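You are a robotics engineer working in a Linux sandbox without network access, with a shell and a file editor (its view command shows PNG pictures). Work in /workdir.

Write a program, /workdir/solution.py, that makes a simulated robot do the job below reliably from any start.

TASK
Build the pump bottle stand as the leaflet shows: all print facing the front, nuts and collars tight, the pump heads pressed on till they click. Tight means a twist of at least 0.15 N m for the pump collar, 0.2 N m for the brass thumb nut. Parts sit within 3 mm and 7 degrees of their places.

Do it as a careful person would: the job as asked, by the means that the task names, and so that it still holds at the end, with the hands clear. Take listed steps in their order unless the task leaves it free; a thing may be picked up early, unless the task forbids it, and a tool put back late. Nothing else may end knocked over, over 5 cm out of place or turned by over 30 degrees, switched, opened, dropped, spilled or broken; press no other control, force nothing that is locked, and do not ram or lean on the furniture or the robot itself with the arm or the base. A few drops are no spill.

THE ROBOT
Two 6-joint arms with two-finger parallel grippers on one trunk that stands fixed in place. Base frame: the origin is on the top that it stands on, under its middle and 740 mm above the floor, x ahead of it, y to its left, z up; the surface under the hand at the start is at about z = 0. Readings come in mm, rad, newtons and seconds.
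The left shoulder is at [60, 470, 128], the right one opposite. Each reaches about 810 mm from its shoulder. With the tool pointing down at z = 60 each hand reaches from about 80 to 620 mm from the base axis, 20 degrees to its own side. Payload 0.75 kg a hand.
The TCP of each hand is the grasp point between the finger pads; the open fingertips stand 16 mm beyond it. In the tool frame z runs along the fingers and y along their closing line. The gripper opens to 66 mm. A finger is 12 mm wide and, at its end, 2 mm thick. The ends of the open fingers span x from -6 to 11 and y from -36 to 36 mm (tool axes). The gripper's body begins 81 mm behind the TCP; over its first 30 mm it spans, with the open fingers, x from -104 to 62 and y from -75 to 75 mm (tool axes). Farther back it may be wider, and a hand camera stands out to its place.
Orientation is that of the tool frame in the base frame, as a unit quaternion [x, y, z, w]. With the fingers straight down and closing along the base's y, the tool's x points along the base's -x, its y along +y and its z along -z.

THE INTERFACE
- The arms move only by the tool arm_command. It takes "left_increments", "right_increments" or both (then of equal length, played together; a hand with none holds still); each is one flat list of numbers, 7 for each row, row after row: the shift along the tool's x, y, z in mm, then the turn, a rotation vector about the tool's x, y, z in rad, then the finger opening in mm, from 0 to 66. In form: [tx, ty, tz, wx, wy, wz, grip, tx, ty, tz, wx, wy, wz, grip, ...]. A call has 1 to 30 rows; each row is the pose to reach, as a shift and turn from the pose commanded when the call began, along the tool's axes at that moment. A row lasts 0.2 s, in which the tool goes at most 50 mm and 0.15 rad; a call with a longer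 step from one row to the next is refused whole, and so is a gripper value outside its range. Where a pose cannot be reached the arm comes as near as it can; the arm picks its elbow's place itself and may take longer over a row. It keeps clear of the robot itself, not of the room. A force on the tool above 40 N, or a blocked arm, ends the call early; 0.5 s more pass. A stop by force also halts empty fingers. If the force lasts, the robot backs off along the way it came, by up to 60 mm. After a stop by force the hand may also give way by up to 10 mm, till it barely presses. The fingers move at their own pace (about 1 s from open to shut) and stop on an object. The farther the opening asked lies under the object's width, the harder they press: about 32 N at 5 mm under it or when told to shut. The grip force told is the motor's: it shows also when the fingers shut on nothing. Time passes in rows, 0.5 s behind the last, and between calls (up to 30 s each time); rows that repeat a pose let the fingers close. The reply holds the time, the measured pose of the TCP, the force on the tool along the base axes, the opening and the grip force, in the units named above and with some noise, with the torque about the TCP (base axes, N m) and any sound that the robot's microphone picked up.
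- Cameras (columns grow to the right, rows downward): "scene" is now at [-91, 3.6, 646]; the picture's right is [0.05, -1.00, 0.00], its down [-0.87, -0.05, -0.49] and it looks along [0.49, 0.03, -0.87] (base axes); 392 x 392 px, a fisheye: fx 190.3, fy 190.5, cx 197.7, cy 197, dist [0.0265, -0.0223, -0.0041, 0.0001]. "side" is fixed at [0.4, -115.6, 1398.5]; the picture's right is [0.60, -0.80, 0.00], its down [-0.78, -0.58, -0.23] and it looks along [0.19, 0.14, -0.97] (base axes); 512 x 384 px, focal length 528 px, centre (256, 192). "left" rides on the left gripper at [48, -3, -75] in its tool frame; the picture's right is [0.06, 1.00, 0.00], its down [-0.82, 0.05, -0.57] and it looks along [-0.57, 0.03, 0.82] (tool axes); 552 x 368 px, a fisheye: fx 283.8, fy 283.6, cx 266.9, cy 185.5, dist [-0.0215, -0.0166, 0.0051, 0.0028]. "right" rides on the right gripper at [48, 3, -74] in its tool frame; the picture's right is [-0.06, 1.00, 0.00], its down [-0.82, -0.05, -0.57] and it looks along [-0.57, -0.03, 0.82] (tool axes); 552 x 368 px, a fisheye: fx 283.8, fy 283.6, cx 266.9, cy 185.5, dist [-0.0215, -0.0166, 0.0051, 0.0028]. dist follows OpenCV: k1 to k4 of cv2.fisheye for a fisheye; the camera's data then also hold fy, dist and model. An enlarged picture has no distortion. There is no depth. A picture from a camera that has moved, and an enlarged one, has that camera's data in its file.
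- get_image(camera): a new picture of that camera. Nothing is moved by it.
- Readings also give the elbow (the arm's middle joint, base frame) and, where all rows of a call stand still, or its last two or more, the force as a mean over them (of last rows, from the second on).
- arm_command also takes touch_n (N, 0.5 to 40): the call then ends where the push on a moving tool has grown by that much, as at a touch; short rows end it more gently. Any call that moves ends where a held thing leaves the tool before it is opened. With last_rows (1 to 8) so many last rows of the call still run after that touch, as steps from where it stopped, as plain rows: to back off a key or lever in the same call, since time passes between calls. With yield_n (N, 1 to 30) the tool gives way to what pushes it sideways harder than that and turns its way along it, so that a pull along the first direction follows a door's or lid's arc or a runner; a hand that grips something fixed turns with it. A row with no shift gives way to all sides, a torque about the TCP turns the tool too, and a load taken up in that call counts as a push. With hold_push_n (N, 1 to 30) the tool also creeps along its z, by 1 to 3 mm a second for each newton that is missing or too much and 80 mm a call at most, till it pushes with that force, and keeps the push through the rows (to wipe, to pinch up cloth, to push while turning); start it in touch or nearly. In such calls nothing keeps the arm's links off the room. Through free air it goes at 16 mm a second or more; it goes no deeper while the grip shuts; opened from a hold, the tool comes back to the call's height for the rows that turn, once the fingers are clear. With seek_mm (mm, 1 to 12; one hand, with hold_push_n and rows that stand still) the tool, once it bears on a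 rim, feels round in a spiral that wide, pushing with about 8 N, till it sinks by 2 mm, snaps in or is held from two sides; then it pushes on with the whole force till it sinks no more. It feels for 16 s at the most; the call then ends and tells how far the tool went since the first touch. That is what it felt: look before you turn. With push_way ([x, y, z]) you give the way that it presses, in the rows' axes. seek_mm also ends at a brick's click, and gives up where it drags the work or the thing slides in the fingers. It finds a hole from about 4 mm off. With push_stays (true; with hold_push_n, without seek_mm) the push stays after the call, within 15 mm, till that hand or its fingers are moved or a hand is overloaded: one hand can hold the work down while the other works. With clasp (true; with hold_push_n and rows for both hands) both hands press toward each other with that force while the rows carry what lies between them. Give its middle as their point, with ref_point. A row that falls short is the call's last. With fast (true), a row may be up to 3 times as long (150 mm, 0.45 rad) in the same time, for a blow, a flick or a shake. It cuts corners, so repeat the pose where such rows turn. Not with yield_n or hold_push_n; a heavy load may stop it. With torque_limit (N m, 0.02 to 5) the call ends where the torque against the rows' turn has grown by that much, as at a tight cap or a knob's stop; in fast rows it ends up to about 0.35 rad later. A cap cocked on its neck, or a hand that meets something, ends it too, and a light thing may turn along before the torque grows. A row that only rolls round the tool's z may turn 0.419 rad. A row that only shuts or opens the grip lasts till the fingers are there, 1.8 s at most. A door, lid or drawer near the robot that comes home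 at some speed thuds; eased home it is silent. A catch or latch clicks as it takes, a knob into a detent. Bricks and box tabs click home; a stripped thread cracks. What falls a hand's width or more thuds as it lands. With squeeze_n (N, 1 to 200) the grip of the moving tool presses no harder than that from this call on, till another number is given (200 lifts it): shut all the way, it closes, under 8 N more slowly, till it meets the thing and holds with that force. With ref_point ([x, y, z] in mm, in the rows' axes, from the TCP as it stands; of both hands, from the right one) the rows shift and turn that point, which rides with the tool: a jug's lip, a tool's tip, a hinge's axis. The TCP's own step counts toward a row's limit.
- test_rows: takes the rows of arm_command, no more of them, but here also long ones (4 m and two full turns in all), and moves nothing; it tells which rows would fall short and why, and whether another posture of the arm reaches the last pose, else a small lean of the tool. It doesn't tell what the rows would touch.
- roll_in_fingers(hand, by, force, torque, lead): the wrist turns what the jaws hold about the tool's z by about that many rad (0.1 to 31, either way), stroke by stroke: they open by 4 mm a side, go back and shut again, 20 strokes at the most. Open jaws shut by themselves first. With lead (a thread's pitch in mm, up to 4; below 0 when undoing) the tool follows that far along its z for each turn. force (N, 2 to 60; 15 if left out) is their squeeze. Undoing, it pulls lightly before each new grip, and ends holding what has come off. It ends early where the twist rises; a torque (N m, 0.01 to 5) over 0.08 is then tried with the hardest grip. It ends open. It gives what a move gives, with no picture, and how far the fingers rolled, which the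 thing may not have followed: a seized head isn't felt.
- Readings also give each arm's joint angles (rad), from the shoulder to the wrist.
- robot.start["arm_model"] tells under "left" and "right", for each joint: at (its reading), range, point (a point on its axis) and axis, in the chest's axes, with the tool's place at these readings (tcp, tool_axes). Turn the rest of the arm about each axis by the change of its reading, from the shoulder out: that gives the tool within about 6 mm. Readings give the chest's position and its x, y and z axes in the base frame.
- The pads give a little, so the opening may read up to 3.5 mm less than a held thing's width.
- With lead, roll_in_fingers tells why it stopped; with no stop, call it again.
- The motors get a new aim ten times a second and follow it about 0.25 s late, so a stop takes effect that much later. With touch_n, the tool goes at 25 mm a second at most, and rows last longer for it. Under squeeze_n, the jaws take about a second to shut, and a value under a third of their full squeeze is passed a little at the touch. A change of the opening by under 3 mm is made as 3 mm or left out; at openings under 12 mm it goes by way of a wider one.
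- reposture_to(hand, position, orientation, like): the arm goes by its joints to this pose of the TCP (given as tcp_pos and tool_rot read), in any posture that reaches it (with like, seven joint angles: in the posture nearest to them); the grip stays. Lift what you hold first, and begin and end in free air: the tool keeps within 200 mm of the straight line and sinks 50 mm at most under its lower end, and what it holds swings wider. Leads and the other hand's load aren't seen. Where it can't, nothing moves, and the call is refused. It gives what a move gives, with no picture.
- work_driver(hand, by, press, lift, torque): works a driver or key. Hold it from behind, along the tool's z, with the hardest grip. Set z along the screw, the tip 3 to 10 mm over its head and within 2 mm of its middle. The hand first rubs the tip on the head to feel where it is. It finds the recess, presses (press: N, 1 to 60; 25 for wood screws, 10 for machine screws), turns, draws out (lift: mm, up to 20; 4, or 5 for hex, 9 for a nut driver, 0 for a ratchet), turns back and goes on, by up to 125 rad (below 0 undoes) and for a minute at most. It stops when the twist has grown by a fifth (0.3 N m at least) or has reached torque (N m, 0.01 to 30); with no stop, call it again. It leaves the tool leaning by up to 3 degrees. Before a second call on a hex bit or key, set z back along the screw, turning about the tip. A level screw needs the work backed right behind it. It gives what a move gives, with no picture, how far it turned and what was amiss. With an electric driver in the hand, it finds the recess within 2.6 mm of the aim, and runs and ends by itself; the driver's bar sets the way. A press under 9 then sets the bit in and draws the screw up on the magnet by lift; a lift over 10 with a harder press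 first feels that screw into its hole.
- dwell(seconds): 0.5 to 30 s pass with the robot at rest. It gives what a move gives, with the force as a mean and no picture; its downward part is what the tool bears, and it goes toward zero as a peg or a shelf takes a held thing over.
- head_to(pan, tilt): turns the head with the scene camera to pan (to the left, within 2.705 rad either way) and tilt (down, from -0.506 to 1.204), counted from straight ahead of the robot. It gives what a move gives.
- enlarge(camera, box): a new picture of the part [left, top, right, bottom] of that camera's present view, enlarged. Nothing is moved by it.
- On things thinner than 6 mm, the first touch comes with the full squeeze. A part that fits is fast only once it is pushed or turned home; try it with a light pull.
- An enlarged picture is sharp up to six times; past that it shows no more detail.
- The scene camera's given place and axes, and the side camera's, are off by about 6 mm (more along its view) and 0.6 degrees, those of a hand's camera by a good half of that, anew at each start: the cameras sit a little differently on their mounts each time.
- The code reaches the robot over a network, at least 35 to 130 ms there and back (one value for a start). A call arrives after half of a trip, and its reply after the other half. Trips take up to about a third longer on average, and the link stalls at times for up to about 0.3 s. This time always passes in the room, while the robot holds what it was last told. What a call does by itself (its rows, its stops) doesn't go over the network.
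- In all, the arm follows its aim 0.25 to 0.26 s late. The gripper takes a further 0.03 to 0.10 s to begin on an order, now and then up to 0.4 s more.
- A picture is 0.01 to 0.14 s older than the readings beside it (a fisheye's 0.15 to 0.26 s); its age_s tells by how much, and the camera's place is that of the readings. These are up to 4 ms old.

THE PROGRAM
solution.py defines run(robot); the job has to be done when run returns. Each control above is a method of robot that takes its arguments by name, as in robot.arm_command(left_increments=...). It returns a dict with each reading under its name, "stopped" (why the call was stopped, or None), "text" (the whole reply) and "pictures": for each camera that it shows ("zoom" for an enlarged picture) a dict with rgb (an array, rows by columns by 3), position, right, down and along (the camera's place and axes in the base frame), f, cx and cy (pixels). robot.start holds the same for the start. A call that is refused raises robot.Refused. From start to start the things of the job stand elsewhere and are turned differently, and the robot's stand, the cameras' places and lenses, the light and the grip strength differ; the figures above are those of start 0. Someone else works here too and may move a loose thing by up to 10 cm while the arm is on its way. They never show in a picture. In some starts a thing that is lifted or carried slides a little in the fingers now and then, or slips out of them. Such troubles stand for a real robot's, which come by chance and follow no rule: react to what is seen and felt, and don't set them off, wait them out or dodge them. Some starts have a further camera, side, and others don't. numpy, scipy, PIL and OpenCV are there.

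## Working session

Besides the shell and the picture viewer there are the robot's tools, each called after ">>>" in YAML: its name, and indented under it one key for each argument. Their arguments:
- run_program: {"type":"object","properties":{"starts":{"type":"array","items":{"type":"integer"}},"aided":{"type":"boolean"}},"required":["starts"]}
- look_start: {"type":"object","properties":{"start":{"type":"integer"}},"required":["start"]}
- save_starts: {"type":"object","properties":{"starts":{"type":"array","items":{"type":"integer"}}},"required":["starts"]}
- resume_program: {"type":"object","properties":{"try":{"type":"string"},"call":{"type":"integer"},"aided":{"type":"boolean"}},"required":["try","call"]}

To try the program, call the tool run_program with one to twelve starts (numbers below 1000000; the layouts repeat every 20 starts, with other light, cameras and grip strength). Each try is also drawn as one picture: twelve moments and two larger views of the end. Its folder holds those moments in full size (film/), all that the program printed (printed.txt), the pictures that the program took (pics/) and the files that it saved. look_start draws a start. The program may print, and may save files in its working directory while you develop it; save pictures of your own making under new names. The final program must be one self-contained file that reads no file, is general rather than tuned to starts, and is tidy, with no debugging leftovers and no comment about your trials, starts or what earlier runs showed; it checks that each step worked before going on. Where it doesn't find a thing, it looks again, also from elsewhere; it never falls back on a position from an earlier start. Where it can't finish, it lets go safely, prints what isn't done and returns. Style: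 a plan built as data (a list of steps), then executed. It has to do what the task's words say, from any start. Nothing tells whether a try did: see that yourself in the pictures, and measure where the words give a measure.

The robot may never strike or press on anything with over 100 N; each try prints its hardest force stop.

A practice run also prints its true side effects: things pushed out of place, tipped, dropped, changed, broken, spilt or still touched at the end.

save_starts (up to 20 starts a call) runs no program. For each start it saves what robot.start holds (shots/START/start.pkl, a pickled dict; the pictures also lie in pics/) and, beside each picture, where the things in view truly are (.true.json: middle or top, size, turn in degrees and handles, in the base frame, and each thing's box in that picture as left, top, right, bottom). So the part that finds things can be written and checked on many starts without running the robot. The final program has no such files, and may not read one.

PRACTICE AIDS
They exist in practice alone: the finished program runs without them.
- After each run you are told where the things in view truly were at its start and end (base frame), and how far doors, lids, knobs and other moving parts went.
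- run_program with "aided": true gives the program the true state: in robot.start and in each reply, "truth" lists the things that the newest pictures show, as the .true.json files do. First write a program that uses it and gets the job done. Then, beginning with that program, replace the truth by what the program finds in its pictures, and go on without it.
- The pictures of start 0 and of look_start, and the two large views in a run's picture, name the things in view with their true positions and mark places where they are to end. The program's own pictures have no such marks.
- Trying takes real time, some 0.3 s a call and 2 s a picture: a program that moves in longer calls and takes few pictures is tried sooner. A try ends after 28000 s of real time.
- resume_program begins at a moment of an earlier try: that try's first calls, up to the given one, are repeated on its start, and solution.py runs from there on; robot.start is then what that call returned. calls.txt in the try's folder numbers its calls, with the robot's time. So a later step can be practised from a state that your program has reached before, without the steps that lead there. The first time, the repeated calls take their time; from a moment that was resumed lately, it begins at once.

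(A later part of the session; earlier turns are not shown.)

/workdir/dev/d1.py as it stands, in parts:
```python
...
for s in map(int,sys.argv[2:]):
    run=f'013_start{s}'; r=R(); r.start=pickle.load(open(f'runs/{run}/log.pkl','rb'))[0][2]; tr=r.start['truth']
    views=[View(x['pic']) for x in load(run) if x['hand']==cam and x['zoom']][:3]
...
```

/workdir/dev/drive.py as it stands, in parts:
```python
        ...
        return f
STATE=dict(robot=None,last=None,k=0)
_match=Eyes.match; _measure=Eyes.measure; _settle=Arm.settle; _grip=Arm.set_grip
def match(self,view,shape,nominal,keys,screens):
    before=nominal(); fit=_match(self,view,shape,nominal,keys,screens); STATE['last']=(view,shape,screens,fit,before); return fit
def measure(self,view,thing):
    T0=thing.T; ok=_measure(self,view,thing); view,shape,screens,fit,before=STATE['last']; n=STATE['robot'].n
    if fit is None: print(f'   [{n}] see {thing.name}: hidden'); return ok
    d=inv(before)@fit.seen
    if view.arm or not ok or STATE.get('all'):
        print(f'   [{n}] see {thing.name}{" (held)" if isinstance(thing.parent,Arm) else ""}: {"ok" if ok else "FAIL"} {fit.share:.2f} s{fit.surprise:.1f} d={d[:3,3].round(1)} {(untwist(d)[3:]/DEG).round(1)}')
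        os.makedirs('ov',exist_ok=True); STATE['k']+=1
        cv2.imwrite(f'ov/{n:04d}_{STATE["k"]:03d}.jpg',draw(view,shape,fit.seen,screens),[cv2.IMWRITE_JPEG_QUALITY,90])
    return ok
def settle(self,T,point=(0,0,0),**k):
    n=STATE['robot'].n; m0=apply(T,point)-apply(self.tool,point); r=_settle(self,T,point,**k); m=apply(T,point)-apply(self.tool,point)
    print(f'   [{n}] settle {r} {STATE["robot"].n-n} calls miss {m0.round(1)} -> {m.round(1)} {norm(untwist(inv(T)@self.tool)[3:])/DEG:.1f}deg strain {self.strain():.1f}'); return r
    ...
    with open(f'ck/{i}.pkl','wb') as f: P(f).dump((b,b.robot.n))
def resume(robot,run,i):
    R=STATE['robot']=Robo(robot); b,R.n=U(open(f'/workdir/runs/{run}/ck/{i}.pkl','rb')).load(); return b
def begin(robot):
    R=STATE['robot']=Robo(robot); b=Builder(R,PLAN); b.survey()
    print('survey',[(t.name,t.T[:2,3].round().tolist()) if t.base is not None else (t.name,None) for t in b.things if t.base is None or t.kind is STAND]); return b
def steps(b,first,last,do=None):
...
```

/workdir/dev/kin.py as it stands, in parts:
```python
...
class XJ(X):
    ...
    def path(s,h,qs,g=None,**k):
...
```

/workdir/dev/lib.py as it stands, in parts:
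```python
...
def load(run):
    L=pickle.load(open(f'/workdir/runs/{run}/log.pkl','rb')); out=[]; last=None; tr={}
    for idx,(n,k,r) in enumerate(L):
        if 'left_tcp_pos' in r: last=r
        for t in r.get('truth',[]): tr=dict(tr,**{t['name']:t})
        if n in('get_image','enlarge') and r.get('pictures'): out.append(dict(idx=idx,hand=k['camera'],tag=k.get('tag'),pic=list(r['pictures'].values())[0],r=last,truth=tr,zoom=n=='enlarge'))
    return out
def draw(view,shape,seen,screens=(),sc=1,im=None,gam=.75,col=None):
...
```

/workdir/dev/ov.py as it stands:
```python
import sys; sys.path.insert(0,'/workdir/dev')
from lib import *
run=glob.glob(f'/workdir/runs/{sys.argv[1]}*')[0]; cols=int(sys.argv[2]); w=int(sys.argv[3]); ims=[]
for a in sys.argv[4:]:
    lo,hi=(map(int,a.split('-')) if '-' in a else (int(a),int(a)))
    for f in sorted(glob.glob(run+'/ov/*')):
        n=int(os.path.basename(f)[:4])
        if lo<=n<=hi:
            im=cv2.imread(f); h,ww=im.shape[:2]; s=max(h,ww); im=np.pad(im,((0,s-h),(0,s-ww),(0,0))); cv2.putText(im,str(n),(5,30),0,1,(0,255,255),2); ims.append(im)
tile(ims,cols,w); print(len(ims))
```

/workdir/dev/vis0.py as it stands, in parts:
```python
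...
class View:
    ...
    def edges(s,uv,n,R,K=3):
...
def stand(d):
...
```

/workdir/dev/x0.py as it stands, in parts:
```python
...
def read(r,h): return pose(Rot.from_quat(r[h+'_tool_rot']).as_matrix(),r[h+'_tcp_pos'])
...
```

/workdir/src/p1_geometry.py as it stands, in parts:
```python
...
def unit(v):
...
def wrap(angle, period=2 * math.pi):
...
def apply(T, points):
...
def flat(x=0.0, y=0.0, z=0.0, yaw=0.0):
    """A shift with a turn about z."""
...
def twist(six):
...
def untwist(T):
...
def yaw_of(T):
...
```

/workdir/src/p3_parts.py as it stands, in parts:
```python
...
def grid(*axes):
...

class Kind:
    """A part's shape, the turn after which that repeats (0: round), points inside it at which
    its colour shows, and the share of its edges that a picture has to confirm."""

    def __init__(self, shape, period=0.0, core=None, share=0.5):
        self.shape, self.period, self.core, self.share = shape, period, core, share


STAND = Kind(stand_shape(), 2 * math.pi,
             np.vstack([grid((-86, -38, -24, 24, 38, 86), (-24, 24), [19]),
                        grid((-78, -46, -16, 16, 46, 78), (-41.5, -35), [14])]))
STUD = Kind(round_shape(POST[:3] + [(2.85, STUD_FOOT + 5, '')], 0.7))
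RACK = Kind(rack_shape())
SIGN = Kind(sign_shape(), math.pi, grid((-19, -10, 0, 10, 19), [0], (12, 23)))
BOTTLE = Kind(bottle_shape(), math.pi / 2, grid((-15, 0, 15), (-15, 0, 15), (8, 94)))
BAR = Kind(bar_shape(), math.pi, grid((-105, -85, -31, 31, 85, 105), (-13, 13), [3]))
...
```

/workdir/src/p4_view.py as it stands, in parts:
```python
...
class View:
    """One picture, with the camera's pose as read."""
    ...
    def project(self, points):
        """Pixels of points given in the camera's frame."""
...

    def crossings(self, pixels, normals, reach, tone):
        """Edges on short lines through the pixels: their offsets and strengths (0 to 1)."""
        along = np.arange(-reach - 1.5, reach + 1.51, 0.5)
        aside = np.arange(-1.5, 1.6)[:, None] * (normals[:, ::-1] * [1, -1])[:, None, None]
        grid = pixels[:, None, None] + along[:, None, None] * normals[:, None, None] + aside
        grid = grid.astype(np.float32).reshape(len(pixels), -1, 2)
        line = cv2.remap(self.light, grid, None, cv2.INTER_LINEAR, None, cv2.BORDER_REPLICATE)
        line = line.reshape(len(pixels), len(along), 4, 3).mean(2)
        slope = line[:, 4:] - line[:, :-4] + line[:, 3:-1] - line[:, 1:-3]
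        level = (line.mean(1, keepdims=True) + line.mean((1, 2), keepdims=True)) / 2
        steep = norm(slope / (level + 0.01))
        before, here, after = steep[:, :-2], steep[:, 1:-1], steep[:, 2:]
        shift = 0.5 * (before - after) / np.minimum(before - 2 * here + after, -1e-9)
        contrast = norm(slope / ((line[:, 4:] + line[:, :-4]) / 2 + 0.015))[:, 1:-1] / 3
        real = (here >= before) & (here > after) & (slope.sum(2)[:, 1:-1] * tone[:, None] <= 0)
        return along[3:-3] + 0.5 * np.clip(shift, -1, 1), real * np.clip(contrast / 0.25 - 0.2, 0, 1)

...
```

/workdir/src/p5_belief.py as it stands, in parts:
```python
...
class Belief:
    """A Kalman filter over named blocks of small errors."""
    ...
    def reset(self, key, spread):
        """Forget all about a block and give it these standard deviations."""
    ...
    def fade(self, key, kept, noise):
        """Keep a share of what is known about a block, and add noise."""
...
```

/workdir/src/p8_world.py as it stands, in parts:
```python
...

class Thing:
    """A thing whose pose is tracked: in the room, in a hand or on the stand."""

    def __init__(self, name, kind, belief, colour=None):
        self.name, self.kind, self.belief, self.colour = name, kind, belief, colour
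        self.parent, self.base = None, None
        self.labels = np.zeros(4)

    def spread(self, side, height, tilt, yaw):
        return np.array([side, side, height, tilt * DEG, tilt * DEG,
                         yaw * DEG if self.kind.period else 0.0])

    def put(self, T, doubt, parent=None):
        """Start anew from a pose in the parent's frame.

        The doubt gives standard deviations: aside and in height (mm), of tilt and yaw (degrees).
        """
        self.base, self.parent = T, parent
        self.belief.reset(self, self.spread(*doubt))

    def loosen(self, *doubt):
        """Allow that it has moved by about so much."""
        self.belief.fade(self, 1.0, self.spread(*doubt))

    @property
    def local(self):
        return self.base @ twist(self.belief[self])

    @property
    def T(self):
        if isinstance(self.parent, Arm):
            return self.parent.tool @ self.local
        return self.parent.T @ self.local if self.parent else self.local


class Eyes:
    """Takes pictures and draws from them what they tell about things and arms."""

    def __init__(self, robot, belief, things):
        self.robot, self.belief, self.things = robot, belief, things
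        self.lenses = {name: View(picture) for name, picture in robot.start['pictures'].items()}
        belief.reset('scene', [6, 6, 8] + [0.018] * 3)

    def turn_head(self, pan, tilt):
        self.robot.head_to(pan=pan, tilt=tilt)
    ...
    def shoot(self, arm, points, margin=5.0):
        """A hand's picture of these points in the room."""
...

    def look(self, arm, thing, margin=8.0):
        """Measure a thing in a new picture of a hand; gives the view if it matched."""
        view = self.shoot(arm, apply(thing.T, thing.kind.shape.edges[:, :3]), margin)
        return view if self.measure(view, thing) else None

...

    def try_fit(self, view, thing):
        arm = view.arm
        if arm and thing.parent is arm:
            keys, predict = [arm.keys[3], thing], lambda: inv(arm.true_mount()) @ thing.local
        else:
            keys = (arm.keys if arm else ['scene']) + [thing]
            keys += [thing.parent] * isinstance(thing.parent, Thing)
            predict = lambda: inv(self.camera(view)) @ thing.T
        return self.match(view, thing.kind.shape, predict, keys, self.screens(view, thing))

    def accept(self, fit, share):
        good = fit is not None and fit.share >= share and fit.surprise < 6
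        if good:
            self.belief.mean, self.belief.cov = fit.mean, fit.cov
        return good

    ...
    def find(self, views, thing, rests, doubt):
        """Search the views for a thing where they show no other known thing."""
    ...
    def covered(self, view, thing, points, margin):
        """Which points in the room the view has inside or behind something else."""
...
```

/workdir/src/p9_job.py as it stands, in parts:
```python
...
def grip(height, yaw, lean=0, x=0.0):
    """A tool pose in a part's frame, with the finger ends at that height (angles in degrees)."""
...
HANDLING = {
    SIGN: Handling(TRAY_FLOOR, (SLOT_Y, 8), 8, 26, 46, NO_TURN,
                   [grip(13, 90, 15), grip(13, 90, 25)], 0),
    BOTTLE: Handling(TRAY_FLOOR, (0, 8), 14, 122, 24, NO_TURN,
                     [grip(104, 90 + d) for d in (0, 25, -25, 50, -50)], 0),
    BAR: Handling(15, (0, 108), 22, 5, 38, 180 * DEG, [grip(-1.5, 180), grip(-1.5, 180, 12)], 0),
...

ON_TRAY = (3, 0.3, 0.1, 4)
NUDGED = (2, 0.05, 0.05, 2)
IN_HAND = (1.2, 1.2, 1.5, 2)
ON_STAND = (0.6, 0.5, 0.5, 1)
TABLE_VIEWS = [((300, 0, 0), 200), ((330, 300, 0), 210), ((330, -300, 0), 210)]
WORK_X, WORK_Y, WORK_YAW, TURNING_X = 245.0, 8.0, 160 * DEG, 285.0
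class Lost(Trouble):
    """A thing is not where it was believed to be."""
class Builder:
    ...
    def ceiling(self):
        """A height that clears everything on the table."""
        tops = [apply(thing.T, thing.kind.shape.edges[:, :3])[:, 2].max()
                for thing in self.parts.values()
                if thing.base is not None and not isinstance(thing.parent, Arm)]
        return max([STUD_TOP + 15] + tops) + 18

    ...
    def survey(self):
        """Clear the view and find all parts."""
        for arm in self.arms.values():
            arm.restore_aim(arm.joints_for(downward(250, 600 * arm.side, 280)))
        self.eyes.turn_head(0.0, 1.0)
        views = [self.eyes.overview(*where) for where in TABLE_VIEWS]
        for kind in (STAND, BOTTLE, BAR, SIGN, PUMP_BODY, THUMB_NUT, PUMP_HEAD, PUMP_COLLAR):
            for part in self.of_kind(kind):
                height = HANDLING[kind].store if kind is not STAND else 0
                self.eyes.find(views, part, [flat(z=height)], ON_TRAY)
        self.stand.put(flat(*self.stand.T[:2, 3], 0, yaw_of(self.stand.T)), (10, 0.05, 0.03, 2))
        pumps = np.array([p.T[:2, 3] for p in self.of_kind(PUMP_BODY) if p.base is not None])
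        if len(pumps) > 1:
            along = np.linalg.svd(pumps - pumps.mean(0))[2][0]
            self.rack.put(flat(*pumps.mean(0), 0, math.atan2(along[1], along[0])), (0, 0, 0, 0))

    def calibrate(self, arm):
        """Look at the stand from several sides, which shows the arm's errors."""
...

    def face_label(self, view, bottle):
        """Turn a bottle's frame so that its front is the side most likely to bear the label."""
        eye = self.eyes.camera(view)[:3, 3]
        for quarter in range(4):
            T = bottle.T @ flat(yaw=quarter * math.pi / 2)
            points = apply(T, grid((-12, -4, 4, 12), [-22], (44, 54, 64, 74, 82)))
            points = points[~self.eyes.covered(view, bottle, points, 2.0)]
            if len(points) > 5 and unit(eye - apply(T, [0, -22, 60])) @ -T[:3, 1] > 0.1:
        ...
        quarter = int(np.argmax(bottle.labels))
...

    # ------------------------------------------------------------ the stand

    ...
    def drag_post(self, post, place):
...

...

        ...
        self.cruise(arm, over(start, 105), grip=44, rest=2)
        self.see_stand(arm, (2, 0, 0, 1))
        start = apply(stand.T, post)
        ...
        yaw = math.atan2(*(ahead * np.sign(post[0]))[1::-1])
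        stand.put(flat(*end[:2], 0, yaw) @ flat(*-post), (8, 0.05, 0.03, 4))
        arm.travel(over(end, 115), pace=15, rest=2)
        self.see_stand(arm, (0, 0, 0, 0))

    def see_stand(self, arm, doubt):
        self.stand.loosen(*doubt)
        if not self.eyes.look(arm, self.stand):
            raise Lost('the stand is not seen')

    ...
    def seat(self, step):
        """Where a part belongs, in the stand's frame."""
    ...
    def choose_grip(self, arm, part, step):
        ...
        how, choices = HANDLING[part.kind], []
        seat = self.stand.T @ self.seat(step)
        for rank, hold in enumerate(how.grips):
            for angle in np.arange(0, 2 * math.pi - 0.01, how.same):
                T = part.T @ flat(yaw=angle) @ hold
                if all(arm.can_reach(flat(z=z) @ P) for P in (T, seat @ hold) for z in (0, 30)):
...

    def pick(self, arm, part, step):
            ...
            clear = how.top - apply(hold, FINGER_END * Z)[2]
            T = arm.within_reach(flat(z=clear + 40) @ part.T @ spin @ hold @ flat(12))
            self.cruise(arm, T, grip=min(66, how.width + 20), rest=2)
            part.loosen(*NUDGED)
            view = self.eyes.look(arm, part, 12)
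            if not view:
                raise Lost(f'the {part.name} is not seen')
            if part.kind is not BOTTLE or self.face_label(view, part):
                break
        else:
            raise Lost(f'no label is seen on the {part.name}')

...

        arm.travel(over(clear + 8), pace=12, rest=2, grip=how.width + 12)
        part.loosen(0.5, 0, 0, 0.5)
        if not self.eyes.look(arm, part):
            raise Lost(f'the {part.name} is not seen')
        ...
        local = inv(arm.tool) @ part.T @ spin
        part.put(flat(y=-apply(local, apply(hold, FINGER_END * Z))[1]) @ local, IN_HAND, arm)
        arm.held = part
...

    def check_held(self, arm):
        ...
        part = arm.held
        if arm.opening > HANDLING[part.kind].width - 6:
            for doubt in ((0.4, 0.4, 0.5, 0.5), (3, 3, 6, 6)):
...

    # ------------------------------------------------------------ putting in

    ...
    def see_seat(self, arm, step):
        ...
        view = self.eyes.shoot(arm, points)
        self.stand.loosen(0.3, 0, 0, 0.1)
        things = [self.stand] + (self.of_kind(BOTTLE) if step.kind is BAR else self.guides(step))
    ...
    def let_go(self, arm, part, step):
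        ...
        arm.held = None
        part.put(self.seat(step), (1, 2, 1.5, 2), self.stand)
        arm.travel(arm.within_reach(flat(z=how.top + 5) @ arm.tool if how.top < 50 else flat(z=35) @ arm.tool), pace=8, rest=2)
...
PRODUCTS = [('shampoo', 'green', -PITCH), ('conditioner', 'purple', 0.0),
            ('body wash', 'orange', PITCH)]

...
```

View /workdir/pics/t.png

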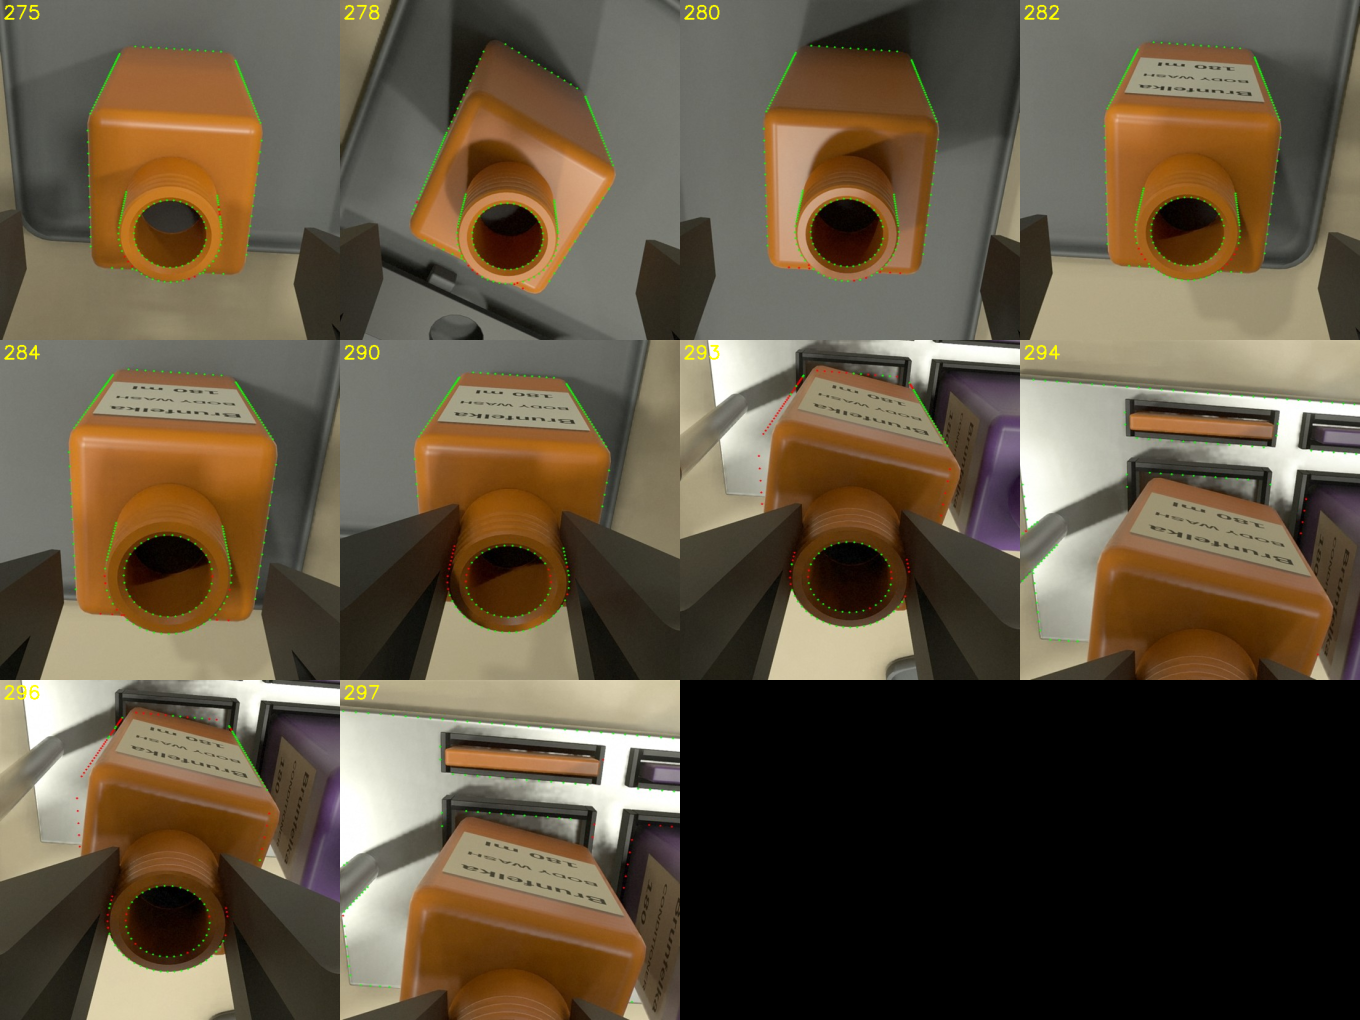

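```bash
cd /workdir; python3 dev/ov.py 018 4 300 108 110 115 121 132 208 211 213; grep -n "see conditioner sign" runs/018_start103/printed.txt | head -3
```

```text
8
73:   [135] see conditioner sign: ok 0.76 s1.4 d=[1.7 1.6 0.4] [-0.  -0.  -0.1]
74:   [137] see conditioner sign: ok 0.76 s1.5 d=[-0.3  0.1 -0.3] [-0.1 -0.  -0.1]
78:   [141] see conditioner sign (held): ok 0.98 s0.8 d=[-0.1  0.6 -0.8] [-0.2 -0.2  0.1]
```

View /workdir/pics/t.png

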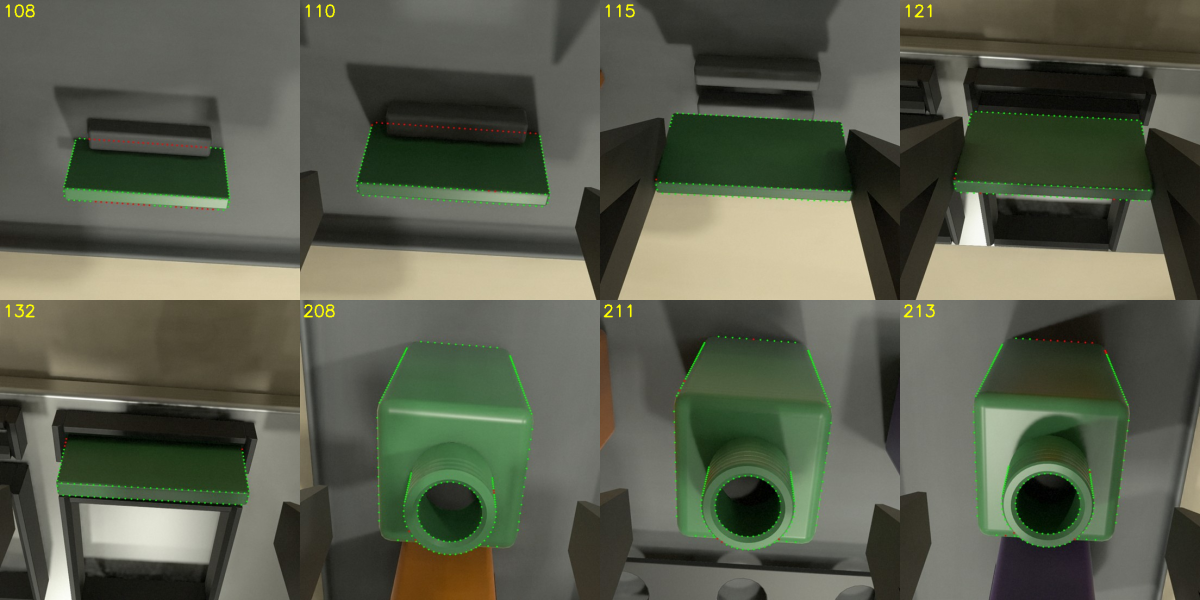

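```bash
cd /workdir; python3 - <<'E'
p='/workdir/src/p3_parts.py'; s=open(p).read()
old=s[s.index("class Kind:"):s.index("STAND = Kind")]
s=s.replace(old,'''class Kind:
    """A part's shape, the turn after which that repeats (0: round), points inside it at which
    its colour shows, and rows of points over its lettering."""

    def __init__(self, shape, period=0.0, core=None, lettering=None):
        self.shape, self.period, self.core, self.lettering = shape, period, core, lettering


def rows(half, y, low, high):
    heights, along = np.arange(low, high, 1.0), np.arange(-half, half, 0.4)
    return grid(along, [y], heights).reshape(len(along), -1, 3).swapaxes(0, 1)


''')
s=s.replace("[0], (12, 23)))","[0], (12, 23)), rows(16, -2, 12, 22))")
s=s.replace("(-15, 0, 15), (8, 94)))","(-15, 0, 15), (8, 94)),\n              rows(13, -22, 42, 84))")
open(p,'w').write(s)
p='/workdir/src/p4_view.py'; s=open(p).read()
s=s.replace("    def crossings(",'''    def grain(self, points):
        """How strongly the light changes in fine detail along each row of points."""
        pixels = self.project(points).astype(np.float32)
        light = cv2.remap(self.light.mean(2), pixels, None, cv2.INTER_LINEAR)
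        fine, coarse = (cv2.blur(light, (width, 1)) for width in (2, 11))
        return np.median(np.abs(fine - coarse) / (coarse + 0.02), axis=1)

    def crossings(''')
open(p,'w').write(s)
p='/workdir/src/p8_world.py'; s=open(p).read()
old=s[s.index("class Thing:"):s.index("class Eyes:")]
new='''class Thing:
    """A thing whose pose is tracked: in the room, in a hand or on the stand."""

    def __init__(self, name, kind, belief, colour=None):
        self.name, self.kind, self.belief, self.colour = name, kind, belief, colour
        self.parent, self.base, self.pivot = None, None, None
        self.printed = None

    def put(self, T, doubt, parent=None, pivot=None):
        """Start anew from a pose in the parent's frame.

        The doubt gives the standard deviations of a shift (mm) and a turn (degrees) along and
        about the axes of the pivot, which is the thing's own frame unless another is given.
        """
        self.parent, self.pivot = parent, T if pivot is None else pivot
        self.base = inv(self.pivot) @ T
        self.belief.reset(self, np.zeros(6))
        self.loosen(doubt)

    def loosen(self, doubt):
        """Allow that it has moved by about so much."""
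        spin = DEG if self.kind.period else 0.0
        self.belief.fade(self, 1.0, np.multiply(doubt, [1, 1, 1, DEG, DEG, spin]))

    @property
    def local(self):
        return self.pivot @ twist(self.belief[self]) @ self.base

    @property
    def T(self):
        if isinstance(self.parent, Arm):
            return self.parent.tool @ self.local
        return self.parent.T @ self.local if self.parent else self.local

    @property
    def points(self):
        return apply(self.T, self.kind.shape.edges[:, :3])


'''
s=s.replace(old,new)
old=s[s.index("    def look(self"):s.index("    def try_fit(self")]
new='''    def look(self, arm, thing, *doubts, margin=8.0):
        """Measure a thing in a new picture of a hand; gives the view if it matched."""
        view = self.shoot(arm, thing.points, margin)
        return view if self.measure(view, thing, *doubts) else None

    def measure(self, view, thing, *doubts):
        """Match a thing near where it is believed to be, and keep the result if it is good.

        The doubts are ways in which it may have moved, the likeliest first.
        """
        best, cov = None, self.belief.cov
        for doubt in doubts or [np.zeros(6)]:
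            self.belief.cov = cov.copy()
            thing.loosen(doubt)
            fit = self.try_fit(view, thing)
            if fit and fit.surprise < 6 and (best is None or fit.share > best.share + 0.06):
                best = fit
            if best and best.share > 0.88:
                break
        self.belief.cov = cov
        return self.accept(best, 0.55)

'''
s=s.replace(old,new)
s=s.replace("        belief.reset('scene', [6, 6, 8] + [0.018] * 3)\n","        belief.reset('scene', [6, 6, 8] + [0.018] * 3)\n        belief.reset('glance', np.zeros(6))\n")
s=s.replace("""        good = fit is not None and fit.share >= share and fit.surprise < 6
""","""        good = fit is not None and fit.share >= share
""")
s+='''
    def read_print(self, view, thing):
        """Note which sides of a thing show lettering in the view, and which are blank."""
        camera = self.camera(view)
        for side in range(len(thing.printed)):
            T = thing.T @ flat(yaw=side * thing.kind.period)
            points = apply(T, thing.kind.lettering)
            hidden = self.covered(view, thing, points[:, ::8].reshape(-1, 3), 1.0)
            seen = ~hidden.reshape(len(points), -1).any(1)
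            if seen.mean() > 0.6 and unit(camera[:3, 3] - points.mean((0, 1))) @ T[:3, 1] < -0.12:
                grain = np.percentile(view.grain(apply(inv(camera), points[seen])), 85)
                print('   print', thing.name, side, round(float(grain), 3), round(yaw_of(T) / DEG))
                thing.printed[side] += np.clip(grain / 0.03 - 1, -1, 1) * (1 if view.arm else 0.4)
'''
open(p,'w').write(s)
E
cat > dev/d2.py <<'E'
import sys; sys.path.insert(0,'/workdir/dev')
from lib import *
import lib
class R: pass
SPEC=[(f'{n} {k}',K,c,4) for k,K in(('bottle',BOTTLE),('sign',SIGN)) for n,c in(('shampoo','green'),('conditioner','purple'),('body wash','orange'))]
res={}
for s in range(100,110):
    run=f'013_start{s}'; r=R(); r.start=pickle.load(open(f'runs/{run}/log.pkl','rb'))[0][2]; tr=r.start['truth']
    views=[View(x['pic']) for x in load(run) if x['hand']=='scene' and x['zoom']][1:2]
    B=Belief(); things=[]; E=Eyes(r,B,things)
    for n,K,c,z in SPEC:
        t=Thing(n,K,B,c); things.append(t); E.find(views,t,[flat(z=z)],(3,3,.3,.1,.1,4))
    for t in things:
        y=[x for x in tr if x['name']==t.name][0]['yaw']; t.printed=np.zeros(round(2*math.pi/t.kind.period))
        lib.print=lambda *a:res.setdefault((t.name.split()[-1],abs(wrap((a[4]-y)*DEG))<.5),[]).append(a[3]); E.read_print(views[0],t)
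for k,v in res.items(): print(k,np.sort(v).round(3).tolist())
E
python3 dev/d2.py
```

```text
('bottle', False) [0.005, 0.005, 0.005, 0.005, 0.005, 0.005, 0.005, 0.005, 0.006, 0.006, 0.006, 0.006, 0.007, 0.007, 0.007, 0.008, 0.008, 0.008, 0.009, 0.009, 0.01, 0.01, 0.01, 0.01, 0.011, 0.011, 0.011, 0.012, 0.012, 0.013, 0.014, 0.014, 0.015]
('bottle', True) [0.056, 0.062, 0.064, 0.065, 0.07, 0.073, 0.076, 0.076, 0.077, 0.079, 0.084, 0.092, 0.093, 0.109, 0.117, 0.119, 0.122, 0.124, 0.126, 0.128, 0.135, 0.139, 0.144, 0.158, 0.198]
('sign', True) [0.01, 0.012, 0.013, 0.014, 0.019, 0.024, 0.03, 0.035, 0.04, 0.046, 0.046, 0.048, 0.049, 0.051, 0.053, 0.063, 0.064, 0.074, 0.076, 0.077, 0.079, 0.082, 0.083, 0.086, 0.096, 0.099, 0.103, 0.106, 0.157, 0.162]
```

```bash
cd /workdir; python3 - <<'E'
p='/workdir/src/p8_world.py'; s=open(p).read()
s=s.replace("np.clip(grain / 0.03 - 1, -1, 1)","np.clip(grain / 0.025 - 1, -1, 1)")
open(p,'w').write(s)
p='/workdir/src/p9_job.py'; s=open(p).read()
old=s[s.index("ON_TRAY = "):s.index("TABLE_VIEWS")]
s=s.replace(old,'''def level(side, yaw, height=0.0, tilt=0.0):
    """A doubt about a thing that stands on something."""
    return [side, side, height, tilt, tilt, yaw]


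FOUND, NUDGED, SHOVED = level(3, 4, 0.3, 0.1), level(1, 1), level(8, 8)
JUST_GRIPPED = [1.2, 0.4, 1.2, 0.7, 1.5, 1.5]
SLIDES = ([0.4, 0.1, 0.4, 0.2, 0.5, 0.5], [2, 0.3, 2, 0.5, 2, 12], [2, 0.3, 2, 0.5, 12, 2],
          [5, 0.5, 6, 2, 4, 4])
''')
s=s.replace("[grip(104, 90 + d) for d in (0, 25, -25, 50, -50)]","[grip(104, yaw) for yaw in (90, 115, 65)]")
s=s.replace("""                self.eyes.find(views, part, [flat(z=height)], ON_TRAY)
        self.stand.put(flat(*self.stand.T[:2, 3], 0, yaw_of(self.stand.T)), (10, 0.05, 0.03, 2))
""","""                view = self.eyes.find(views, part, [flat(z=height)], FOUND)
                if view and kind.lettering is not None:
                    part.printed = np.zeros(round(2 * math.pi / kind.period))
                    self.eyes.read_print(view, part)
        self.stand.put(flat(*self.stand.T[:2, 3], 0, yaw_of(self.stand.T)), level(10, 2))
""")
s=s.replace("(0, 0, 0, 0))\n\n    def calibrate","level(0, 0))\n\n    def calibrate")
old=s[s.index("    def face_label"):s.index("    # ------------------------------------------------------------ the stand")]
s=s.replace(old,"")
s=s.replace("self.see_stand(arm, (2, 0, 0, 1))","self.see_stand(arm)").replace("self.see_stand(arm, (0, 0, 0, 0))","self.see_stand(arm)").replace("(8, 0.05, 0.03, 4))","level(8, 4))")
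s=s.replace("""    def see_stand(self, arm, doubt):
        self.stand.loosen(*doubt)
        if not self.eyes.look(arm, self.stand):""","""    def see_stand(self, arm):
        if not self.eyes.look(arm, self.stand, NUDGED, SHOVED):""")
s=s.replace("""        seat = self.stand.T @ self.seat(step)
        for rank, hold in enumerate(how.grips):
            for angle in np.arange(0, 2 * math.pi - 0.01, how.same):""","""        seat = self.stand.T @ self.seat(step)
        front = 0 if part.printed is None else part.printed.argmax() * part.kind.period
        for rank, hold in enumerate(how.grips):
            for angle in front + np.arange(0, 2 * math.pi - 0.01, how.same):""")
s=s.replace("""            part.loosen(*NUDGED)
            view = self.eyes.look(arm, part, 12)
            if not view:
                raise Lost(f'the {part.name} is not seen')
            if part.kind is not BOTTLE or self.face_label(view, part):
                break
""","""            view = self.eyes.look(arm, part, NUDGED, SHOVED, margin=15)
            if not view:
                raise Lost(f'the {part.name} is not seen')
            if part.printed is None:
                break
            front, before = part.printed.argmax(), part.printed.max()
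            self.eyes.read_print(view, part)
            if part.printed[front] > before + 0.3:
                break
            part.printed[front] = min(part.printed[front], before - 0.5)
""")
s=s.replace("@ spin @ hold @ flat(12))","@ spin @ hold @ flat(18))")
s=s.replace("""        part.loosen(0.5, 0, 0, 0.5)
        if not self.eyes.look(arm, part):""","""        if not self.eyes.look(arm, part, level(0.5, 0.5), SHOVED):""")
s=s.replace("@ local, IN_HAND, arm)","@ local, JUST_GRIPPED, arm,\n                 flat(z=10))")
old=s[s.index("        if arm.opening > HANDLING[part.kind].width - 6:"):s.index("    # ------------------------------------------------------------ putting in")]
s=s.replace(old,"""        if (arm.opening < HANDLING[part.kind].width - 6
                or not self.eyes.look(arm, part, *SLIDES, margin=10)):
            raise Lost(f'the {part.name} is not in the fingers')

""")
s=s.replace("self.stand.loosen(0.3, 0, 0, 0.1)","self.stand.loosen(level(0.3, 0.1))")
s=s.replace("part.put(self.seat(step), (1, 2, 1.5, 2), self.stand)","part.put(self.seat(step), level(1, 2, 2, 1.5), self.stand)")
s=s.replace("""        tops = [apply(thing.T, thing.kind.shape.edges[:, :3])[:, 2].max()
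                for thing in self.parts.values()""","""        tops = [thing.points[:, 2].max() for thing in self.parts.values()""")
open(p,'w').write(s)
p='/workdir/dev/drive.py'; s=open(p).read()
old=s[s.index("def match("):s.index("def settle(")]
s=s.replace(old,'''def match(self,view,shape,nominal,keys,screens):
    before=nominal(); fit=_match(self,view,shape,nominal,keys,screens); STATE['fits'].append((view,shape,screens,fit,before)); return fit
def measure(self,view,thing,*doubts):
    STATE['fits']=[]; ok=_measure(self,view,thing,*doubts); F=[f for f in STATE['fits'] if f[3]]; n=STATE['robot'].n
    if not F: print(f'   [{n}] see {thing.name}: hidden'); return ok
    view,shape,screens,fit,before=([f for f in F if f[3].mean is self.belief.mean] or [max(F,key=lambda f:f[3].share)])[0]
    d=inv(before)@fit.seen
    if view.arm or not ok or STATE.get('all'):
        print(f'   [{n}] see {thing.name}{" (held)" if isinstance(thing.parent,Arm) else ""}: {"ok" if ok else "FAIL"} {"/".join("%.2f"%f[3].share for f in F)} s{fit.surprise:.1f} d={d[:3,3].round(1)} {(untwist(d)[3:]/DEG).round(1)}')
        os.makedirs('ov',exist_ok=True); STATE['k']+=1
        cv2.imwrite(f'ov/{n:04d}_{STATE["k"]:03d}.jpg',draw(view,shape,fit.seen,screens),[cv2.IMWRITE_JPEG_QUALITY,90])
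    return ok
''').replace("last=None,k=0","fits=[],k=0")
s=s.replace("def begin(robot):","""def quiet():
    f=open('log.txt','w',buffering=1); sys.stdout=f
def begin(robot):
    quiet()""").replace("def resume(robot,run,i):\n","def resume(robot,run,i):\n    quiet(); run=os.path.basename(glob.glob(f'/workdir/runs/{run}*')[0])\n")
open(p,'w').write(s)
E
cat > solution.py <<'E'
import sys; sys.path.insert(0,'/workdir/dev')
from drive import *
def run(robot):
    b=begin(robot); steps(b,0,8)
E
python3 -c "import solution"
```

```text
(no output)
```

>>> run_program:
  starts: [103,108]

```text
start 103: the program ran to its end; ended at 290 s after 139 calls; force stops 0; side effects: none; picture: runs/019_start103/film.png
truly, at the start (base frame, mm): bottle stand middle [258.0, 15.0, 62.0], turned -86.0 degrees; shampoo bottle middle [383.0, 330.0, 65.0], turned -91.0 degrees; shampoo sign middle [207.0, 263.0, 17.0], turned -91.0 degrees; pump body middle [390.0, -200.0, 72.0], turned -90.0 degrees; conditioner bottle middle [382.0, 246.0, 65.0], turned -91.0 degrees; conditioner sign middle [209.0, 403.0, 17.0], turned -91.0 degrees; pump body middle [390.0, -270.0, 72.0], turned -90.0 degrees; body wash bottle middle [385.0, 414.0, 65.0], turned -91.0 degrees; body wash sign middle [208.0, 333.0, 17.0], turned -91.0 degrees; pump body middle [390.0, -340.0, 72.0], turned -90.0 degrees; locking bar middle [283.0, 332.0, 18.0], turned -91.0 degrees; pump collar middle [255.0, -200.0, 13.0], turned -90.0 degrees; pump head middle [314.0, -200.0, 17.0], turned -90.0 degrees; pump collar middle [255.0, -270.0, 13.0], turned -90.0 degrees; pump head middle [314.0, -270.0, 17.0], turned -90.0 degrees; pump collar middle [255.0, -340.0, 13.0], turned -90.0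 degrees
truly, at the end (base frame, mm): bottle stand middle [249.0, 10.0, 62.0], turned 161.0 degrees; shampoo bottle middle [383.0, 330.0, 65.0], turned -91.0 degrees; shampoo sign middle [320.0, 26.0, 21.0], turned 161.0 degrees; pump body middle [390.0, -200.0, 72.0], turned -90.0 degrees; conditioner bottle middle [382.0, 246.0, 65.0], turned -91.0 degrees; conditioner sign middle [209.0, 403.0, 17.0], turned -91.0 degrees; pump body middle [390.0, -270.0, 72.0], turned -90.0 degrees; body wash bottle middle [385.0, 414.0, 65.0], turned -91.0 degrees; body wash sign middle [208.0, 333.0, 17.0], turned -91.0 degrees; pump body middle [390.0, -340.0, 72.0], turned -90.0 degrees; locking bar middle [283.0, 332.0, 18.0], turned -91.0 degrees; pump collar middle [255.0, -200.0, 13.0], turned -90.0 degrees; pump head middle [314.0, -200.0, 17.0], turned -90.0 degrees; pump collar middle [255.0, -270.0, 13.0], turned -90.0 degrees; pump head middle [314.0, -270.0, 17.0], turned -90.0 degrees; pump collar middle [255.0, -340.0, 13.0], turned -90.0 degrees

start 108: the program ran to its end; ended at 189 s after 73 calls; force stops 0; side effects: none; picture: runs/019_start108/film.png
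truly, at the start (base frame, mm): bottle stand middle [331.0, 15.0, 62.0], turned -143.0 degrees; shampoo bottle middle [388.0, 331.0, 65.0], turned 111.0 degrees; shampoo sign middle [231.0, 257.0, 17.0], turned -89.0 degrees; pump body middle [440.0, -200.0, 72.0], turned -90.0 degrees; conditioner bottle middle [417.0, 225.0, 65.0], turned -33.0 degrees; conditioner sign middle [230.0, 397.0, 17.0], turned -89.0 degrees; pump body middle [440.0, -270.0, 72.0], turned -90.0 degrees; body wash bottle middle [405.0, 413.0, 65.0], turned -89.0 degrees; body wash sign middle [231.0, 327.0, 17.0], turned -89.0 degrees; pump body middle [440.0, -340.0, 72.0], turned -90.0 degrees; locking bar middle [306.0, 328.0, 18.0], turned -89.0 degrees; pump collar middle [305.0, -200.0, 13.0], turned -90.0 degrees; pump head middle [364.0, -200.0, 17.0], turned -90.0 degrees; pump collar middle [305.0, -270.0, 13.0], turned -90.0 degrees; pump head middle [364.0, -270.0, 17.0], turned -90.0 degrees; pump collar middle [305.0, -340.0, 13.0], turned -90.0 degrees
truly, at the end (base frame, mm): bottle stand middle [235.0, 10.0, 62.0], turned 160.0 degrees; shampoo bottle middle [388.0, 331.0, 65.0], turned 111.0 degrees; shampoo sign middle [231.0, 257.0, 17.0], turned -89.0 degrees; pump body middle [440.0, -200.0, 72.0], turned -90.0 degrees; conditioner bottle middle [417.0, 225.0, 65.0], turned -33.0 degrees; conditioner sign middle [230.0, 397.0, 17.0], turned -89.0 degrees; pump body middle [440.0, -270.0, 72.0], turned -90.0 degrees; body wash bottle middle [405.0, 413.0, 65.0], turned -89.0 degrees; body wash sign middle [231.0, 327.0, 17.0], turned -89.0 degrees; pump body middle [440.0, -340.0, 72.0], turned -90.0 degrees; locking bar middle [306.0, 328.0, 18.0], turned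 -89.0 degrees; pump collar middle [305.0, -200.0, 13.0], turned -90.0 degrees; pump head middle [364.0, -200.0, 17.0], turned -90.0 degrees; pump collar middle [305.0, -270.0, 13.0], turned -90.0 degrees; pump head middle [364.0, -270.0, 17.0], turned -90.0 degrees; pump collar middle [305.0, -340.0, 13.0], turned -90.0 degrees
```

```bash
cd /workdir; tail -n 16 runs/019_start103/log.txt | cut -c1-200; echo; tail -n 10 runs/019_start108/log.txt | cut -c1-200
```

```text
   [117] see shampoo sign (held): ok 0.97 s2.6 d=[ 0.  -0.4 -0.2] [-1.4  0.1  0.1]
   [118] see stand: ok 0.95 s2.1 d=[ 0.3 -0.1 -0.2] [-0.1  0.1 -0.2]
   [118] settle True 6 calls miss [ 0.2  0.4 -0.7] -> [-0.1  0.6  3. ] 0.3deg strain 3.9
   gap 0 -0.7579992266977413 [ 0.16  0.36 -0.76]
   [126] grip 57 -> 57.0 force 0.1
   [128] see shampoo sign: ok 0.97 s2.7 d=[-0.1 -1.5  0.1] [-3.3 -0.2  0.2]
   seated True [-0.09 -1.45  0.12] 3.291767220599908 0.19439352184468234
== 2 conditioner sign call 128 t=272
   [131] see conditioner sign: ok 0.79/0.79 s3.8 d=[1.2 2.7 1.7] [ 0.3 -0.1  0.6]
   print conditioner sign 1 0.396 -92
   [133] see conditioner sign: ok 0.77/0.77 s2.0 d=[ 0.2  0.1 -0.6] [ 0.1 -0.1  0.1]
   [133] settle True 1 calls miss [1.3 0.2 1.5] -> [ 0.8 -0.1  2.1] 0.4deg strain 2.3
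   [135] settle False 2 calls miss [ -0.   -0.3 -16.4] -> [  2.5  -3.  -21.7] 1.4deg strain 16.6
   [138] grip 0 -> 0.0 force 21.8
   [139] grip 58 -> 57.6 force 0.0
!! Lost('the grip on the conditioner sign failed') [('place', 331), ('pick', 255)]

   [60] see stand: ok 0.95 s3.9 d=[-1.8  5.   0.3] [ 0.1 -0.2 -0. ]
   [61] settle True 0 calls miss [0.3 1.1 3.7] -> [0.3 1.1 3.7] 0.6deg strain 1.8
   [62] grip 0 -> 9.9 force 26.3
   drag [387.19 -29.84   0.  ] [355.88 -32.36   0.  ] [351.3  -30.52   0.  ] strain 25.938247113162067 [ 11.5   9.3 -13.9]
   [68] grip 44 -> 43.7 force 0.1
   [70] see stand: ok 0.97 s0.7 d=[ 1.   1.4 -0.2] [-0. -0.  1.]
   stand [240.62  12.93] 158.80746353639987 [5.87 8.04]
== 1 shampoo sign call 70 t=177
   [73] see shampoo sign: FAIL 0.48/0.97 s6.8 d=[ -0.3 -18.3   6. ] [ 0.1 -0.2 -2.3]
!! Lost('the shampoo sign is not seen') [('place', 331), ('pick', 232)]
```

```bash
cd /workdir; python3 dev/ov.py 019_start103 3 330 108-110 131-133; cp pics/t.png pics/t2.png; python3 dev/ov.py 019_start108 3 330 73;  python3 - <<'E'
import cv2,numpy as np
a=cv2.imread('/workdir/pics/t2.png'); b=cv2.imread('/workdir/pics/t.png'); a[330:,330:660]=b[:,:330]; cv2.imwrite('/workdir/pics/t.png',a)
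E
grep -n "see stand" runs/019_start108/log.txt | cut -c1-120; sed -n '/== 1/,/== 2/p' runs/019_start103/log.txt | cut -c1-150
```

```text
2
1
12:   [10] see stand: ok 0.99 s3.7 d=[-12.7  -6.8   9.2] [-1.7 -3.3  2.1]
13:   [12] see stand: ok 0.99 s4.5 d=[-3.8  6.8  1.3] [0.4 0.4 0.1]
14:   [14] see stand: ok 0.90 s5.3 d=[-1.9  4.8  1.4] [0.6 0.1 0.1]
15:   [16] see stand: FAIL 0.97 s7.6 d=[-6.  -1.9  0. ] [0.3 1.4 0.4]
16:   [19] see stand: ok 0.68 s3.4 d=[ 0.8 -1.5 -2.4] [-0.7 -0.2 -0.2]
17:   [23] see stand: ok 0.99 s2.9 d=[ 9.9 -2.1  2.6] [-0.6 -0.7  4.6]
18:   [25] see stand: ok 0.90 s4.0 d=[-4.8 -1.8  1.7] [-0.2  0.3 -0.1]
19:   [27] see stand: ok 0.95 s2.8 d=[ 0.4 -3.2  0.4] [-0.4 -0.1  0.2]
20:   [29] see stand: ok 0.82 s3.3 d=[-0.9 -1.8  0.7] [-0.4 -0.4  0.1]
21:   [32] see stand: ok 0.97 s1.7 d=[0.7 0.  0.5] [-0.   0.1  0.1]
23:   [35] see stand: ok 0.95 s2.0 d=[0.3 2.1 0.4] [-0.1  0.1  0.2]
28:   [43] see stand: ok 0.93 s1.3 d=[ 3.   1.2 -0.1] [-0.2 -0.1  0.2]
30:   [46] see stand: ok 0.41/0.98 s3.0 d=[ -2.4 -11.1  -1.8] [-0.2 -0.1 -0.2]
35:   [57] see stand: ok 0.95 s2.0 d=[ 4.3 -1.4 -1.1] [-0.2  0.   1.2]
37:   [60] see stand: ok 0.95 s3.9 d=[-1.8  5.   0.3] [ 0.1 -0.2 -0. ]
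42:   [70] see stand: ok 0.97 s0.7 d=[ 1.   1.4 -0.2] [-0. -0.  1.]
== 1 shampoo sign call 103 t=240
   [105] see shampoo sign: ok 0.79/0.79 s3.0 d=[-0.1  4.7  0.5] [ 0.1 -0.1  0. ]
   print shampoo sign 1 0.526 -92
   [107] see shampoo sign: ok 0.77/0.77 s0.8 d=[ 0.1  0.4 -0.1] [ 0.  -0.1 -0. ]
   [107] settle True 0 calls miss [-0.3  0.5 -0.2] -> [-0.3  0.5 -0.2] 0.2deg strain 0.2
   [108] settle True 0 calls miss [-0.4  0.4 -1. ] -> [-0.4  0.4 -1. ] 0.3deg strain 0.7
   [109] grip 0 -> 44.9 force 30.7
   [111] see shampoo sign (held): ok 0.97 s1.0 d=[-0.1 -0.1 -0.4] [ 0.  -0.4 -0.5]
   [114] see shampoo sign (held): ok 0.98 s1.1 d=[-0.   0.1 -0.2] [-0.5  0.1  0. ]
   [115] see stand: ok 0.93 s1.5 d=[-0.6 -0.2 -0.2] [ 0.1  0.1 -0.1]
   [117] see shampoo sign (held): ok 0.97 s2.6 d=[ 0.  -0.4 -0.2] [-1.4  0.1  0.1]
   [118] see stand: ok 0.95 s2.1 d=[ 0.3 -0.1 -0.2] [-0.1  0.1 -0.2]
   [118] settle True 6 calls miss [ 0.2  0.4 -0.7] -> [-0.1  0.6  3. ] 0.3deg strain 3.9
   gap 0 -0.7579992266977413 [ 0.16  0.36 -0.76]
   [126] grip 57 -> 57.0 force 0.1
   [128] see shampoo sign: ok 0.97 s2.7 d=[-0.1 -1.5  0.1] [-3.3 -0.2  0.2]
   seated True [-0.09 -1.45  0.12] 3.291767220599908 0.19439352184468234
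== 2 conditioner sign call 128 t=272Traceback (most recent call last):
  File "<stdin>", line 2, in <module>
ValueError: could not broadcast input array from shape (330,330,3) into shape (0,330,3)
```

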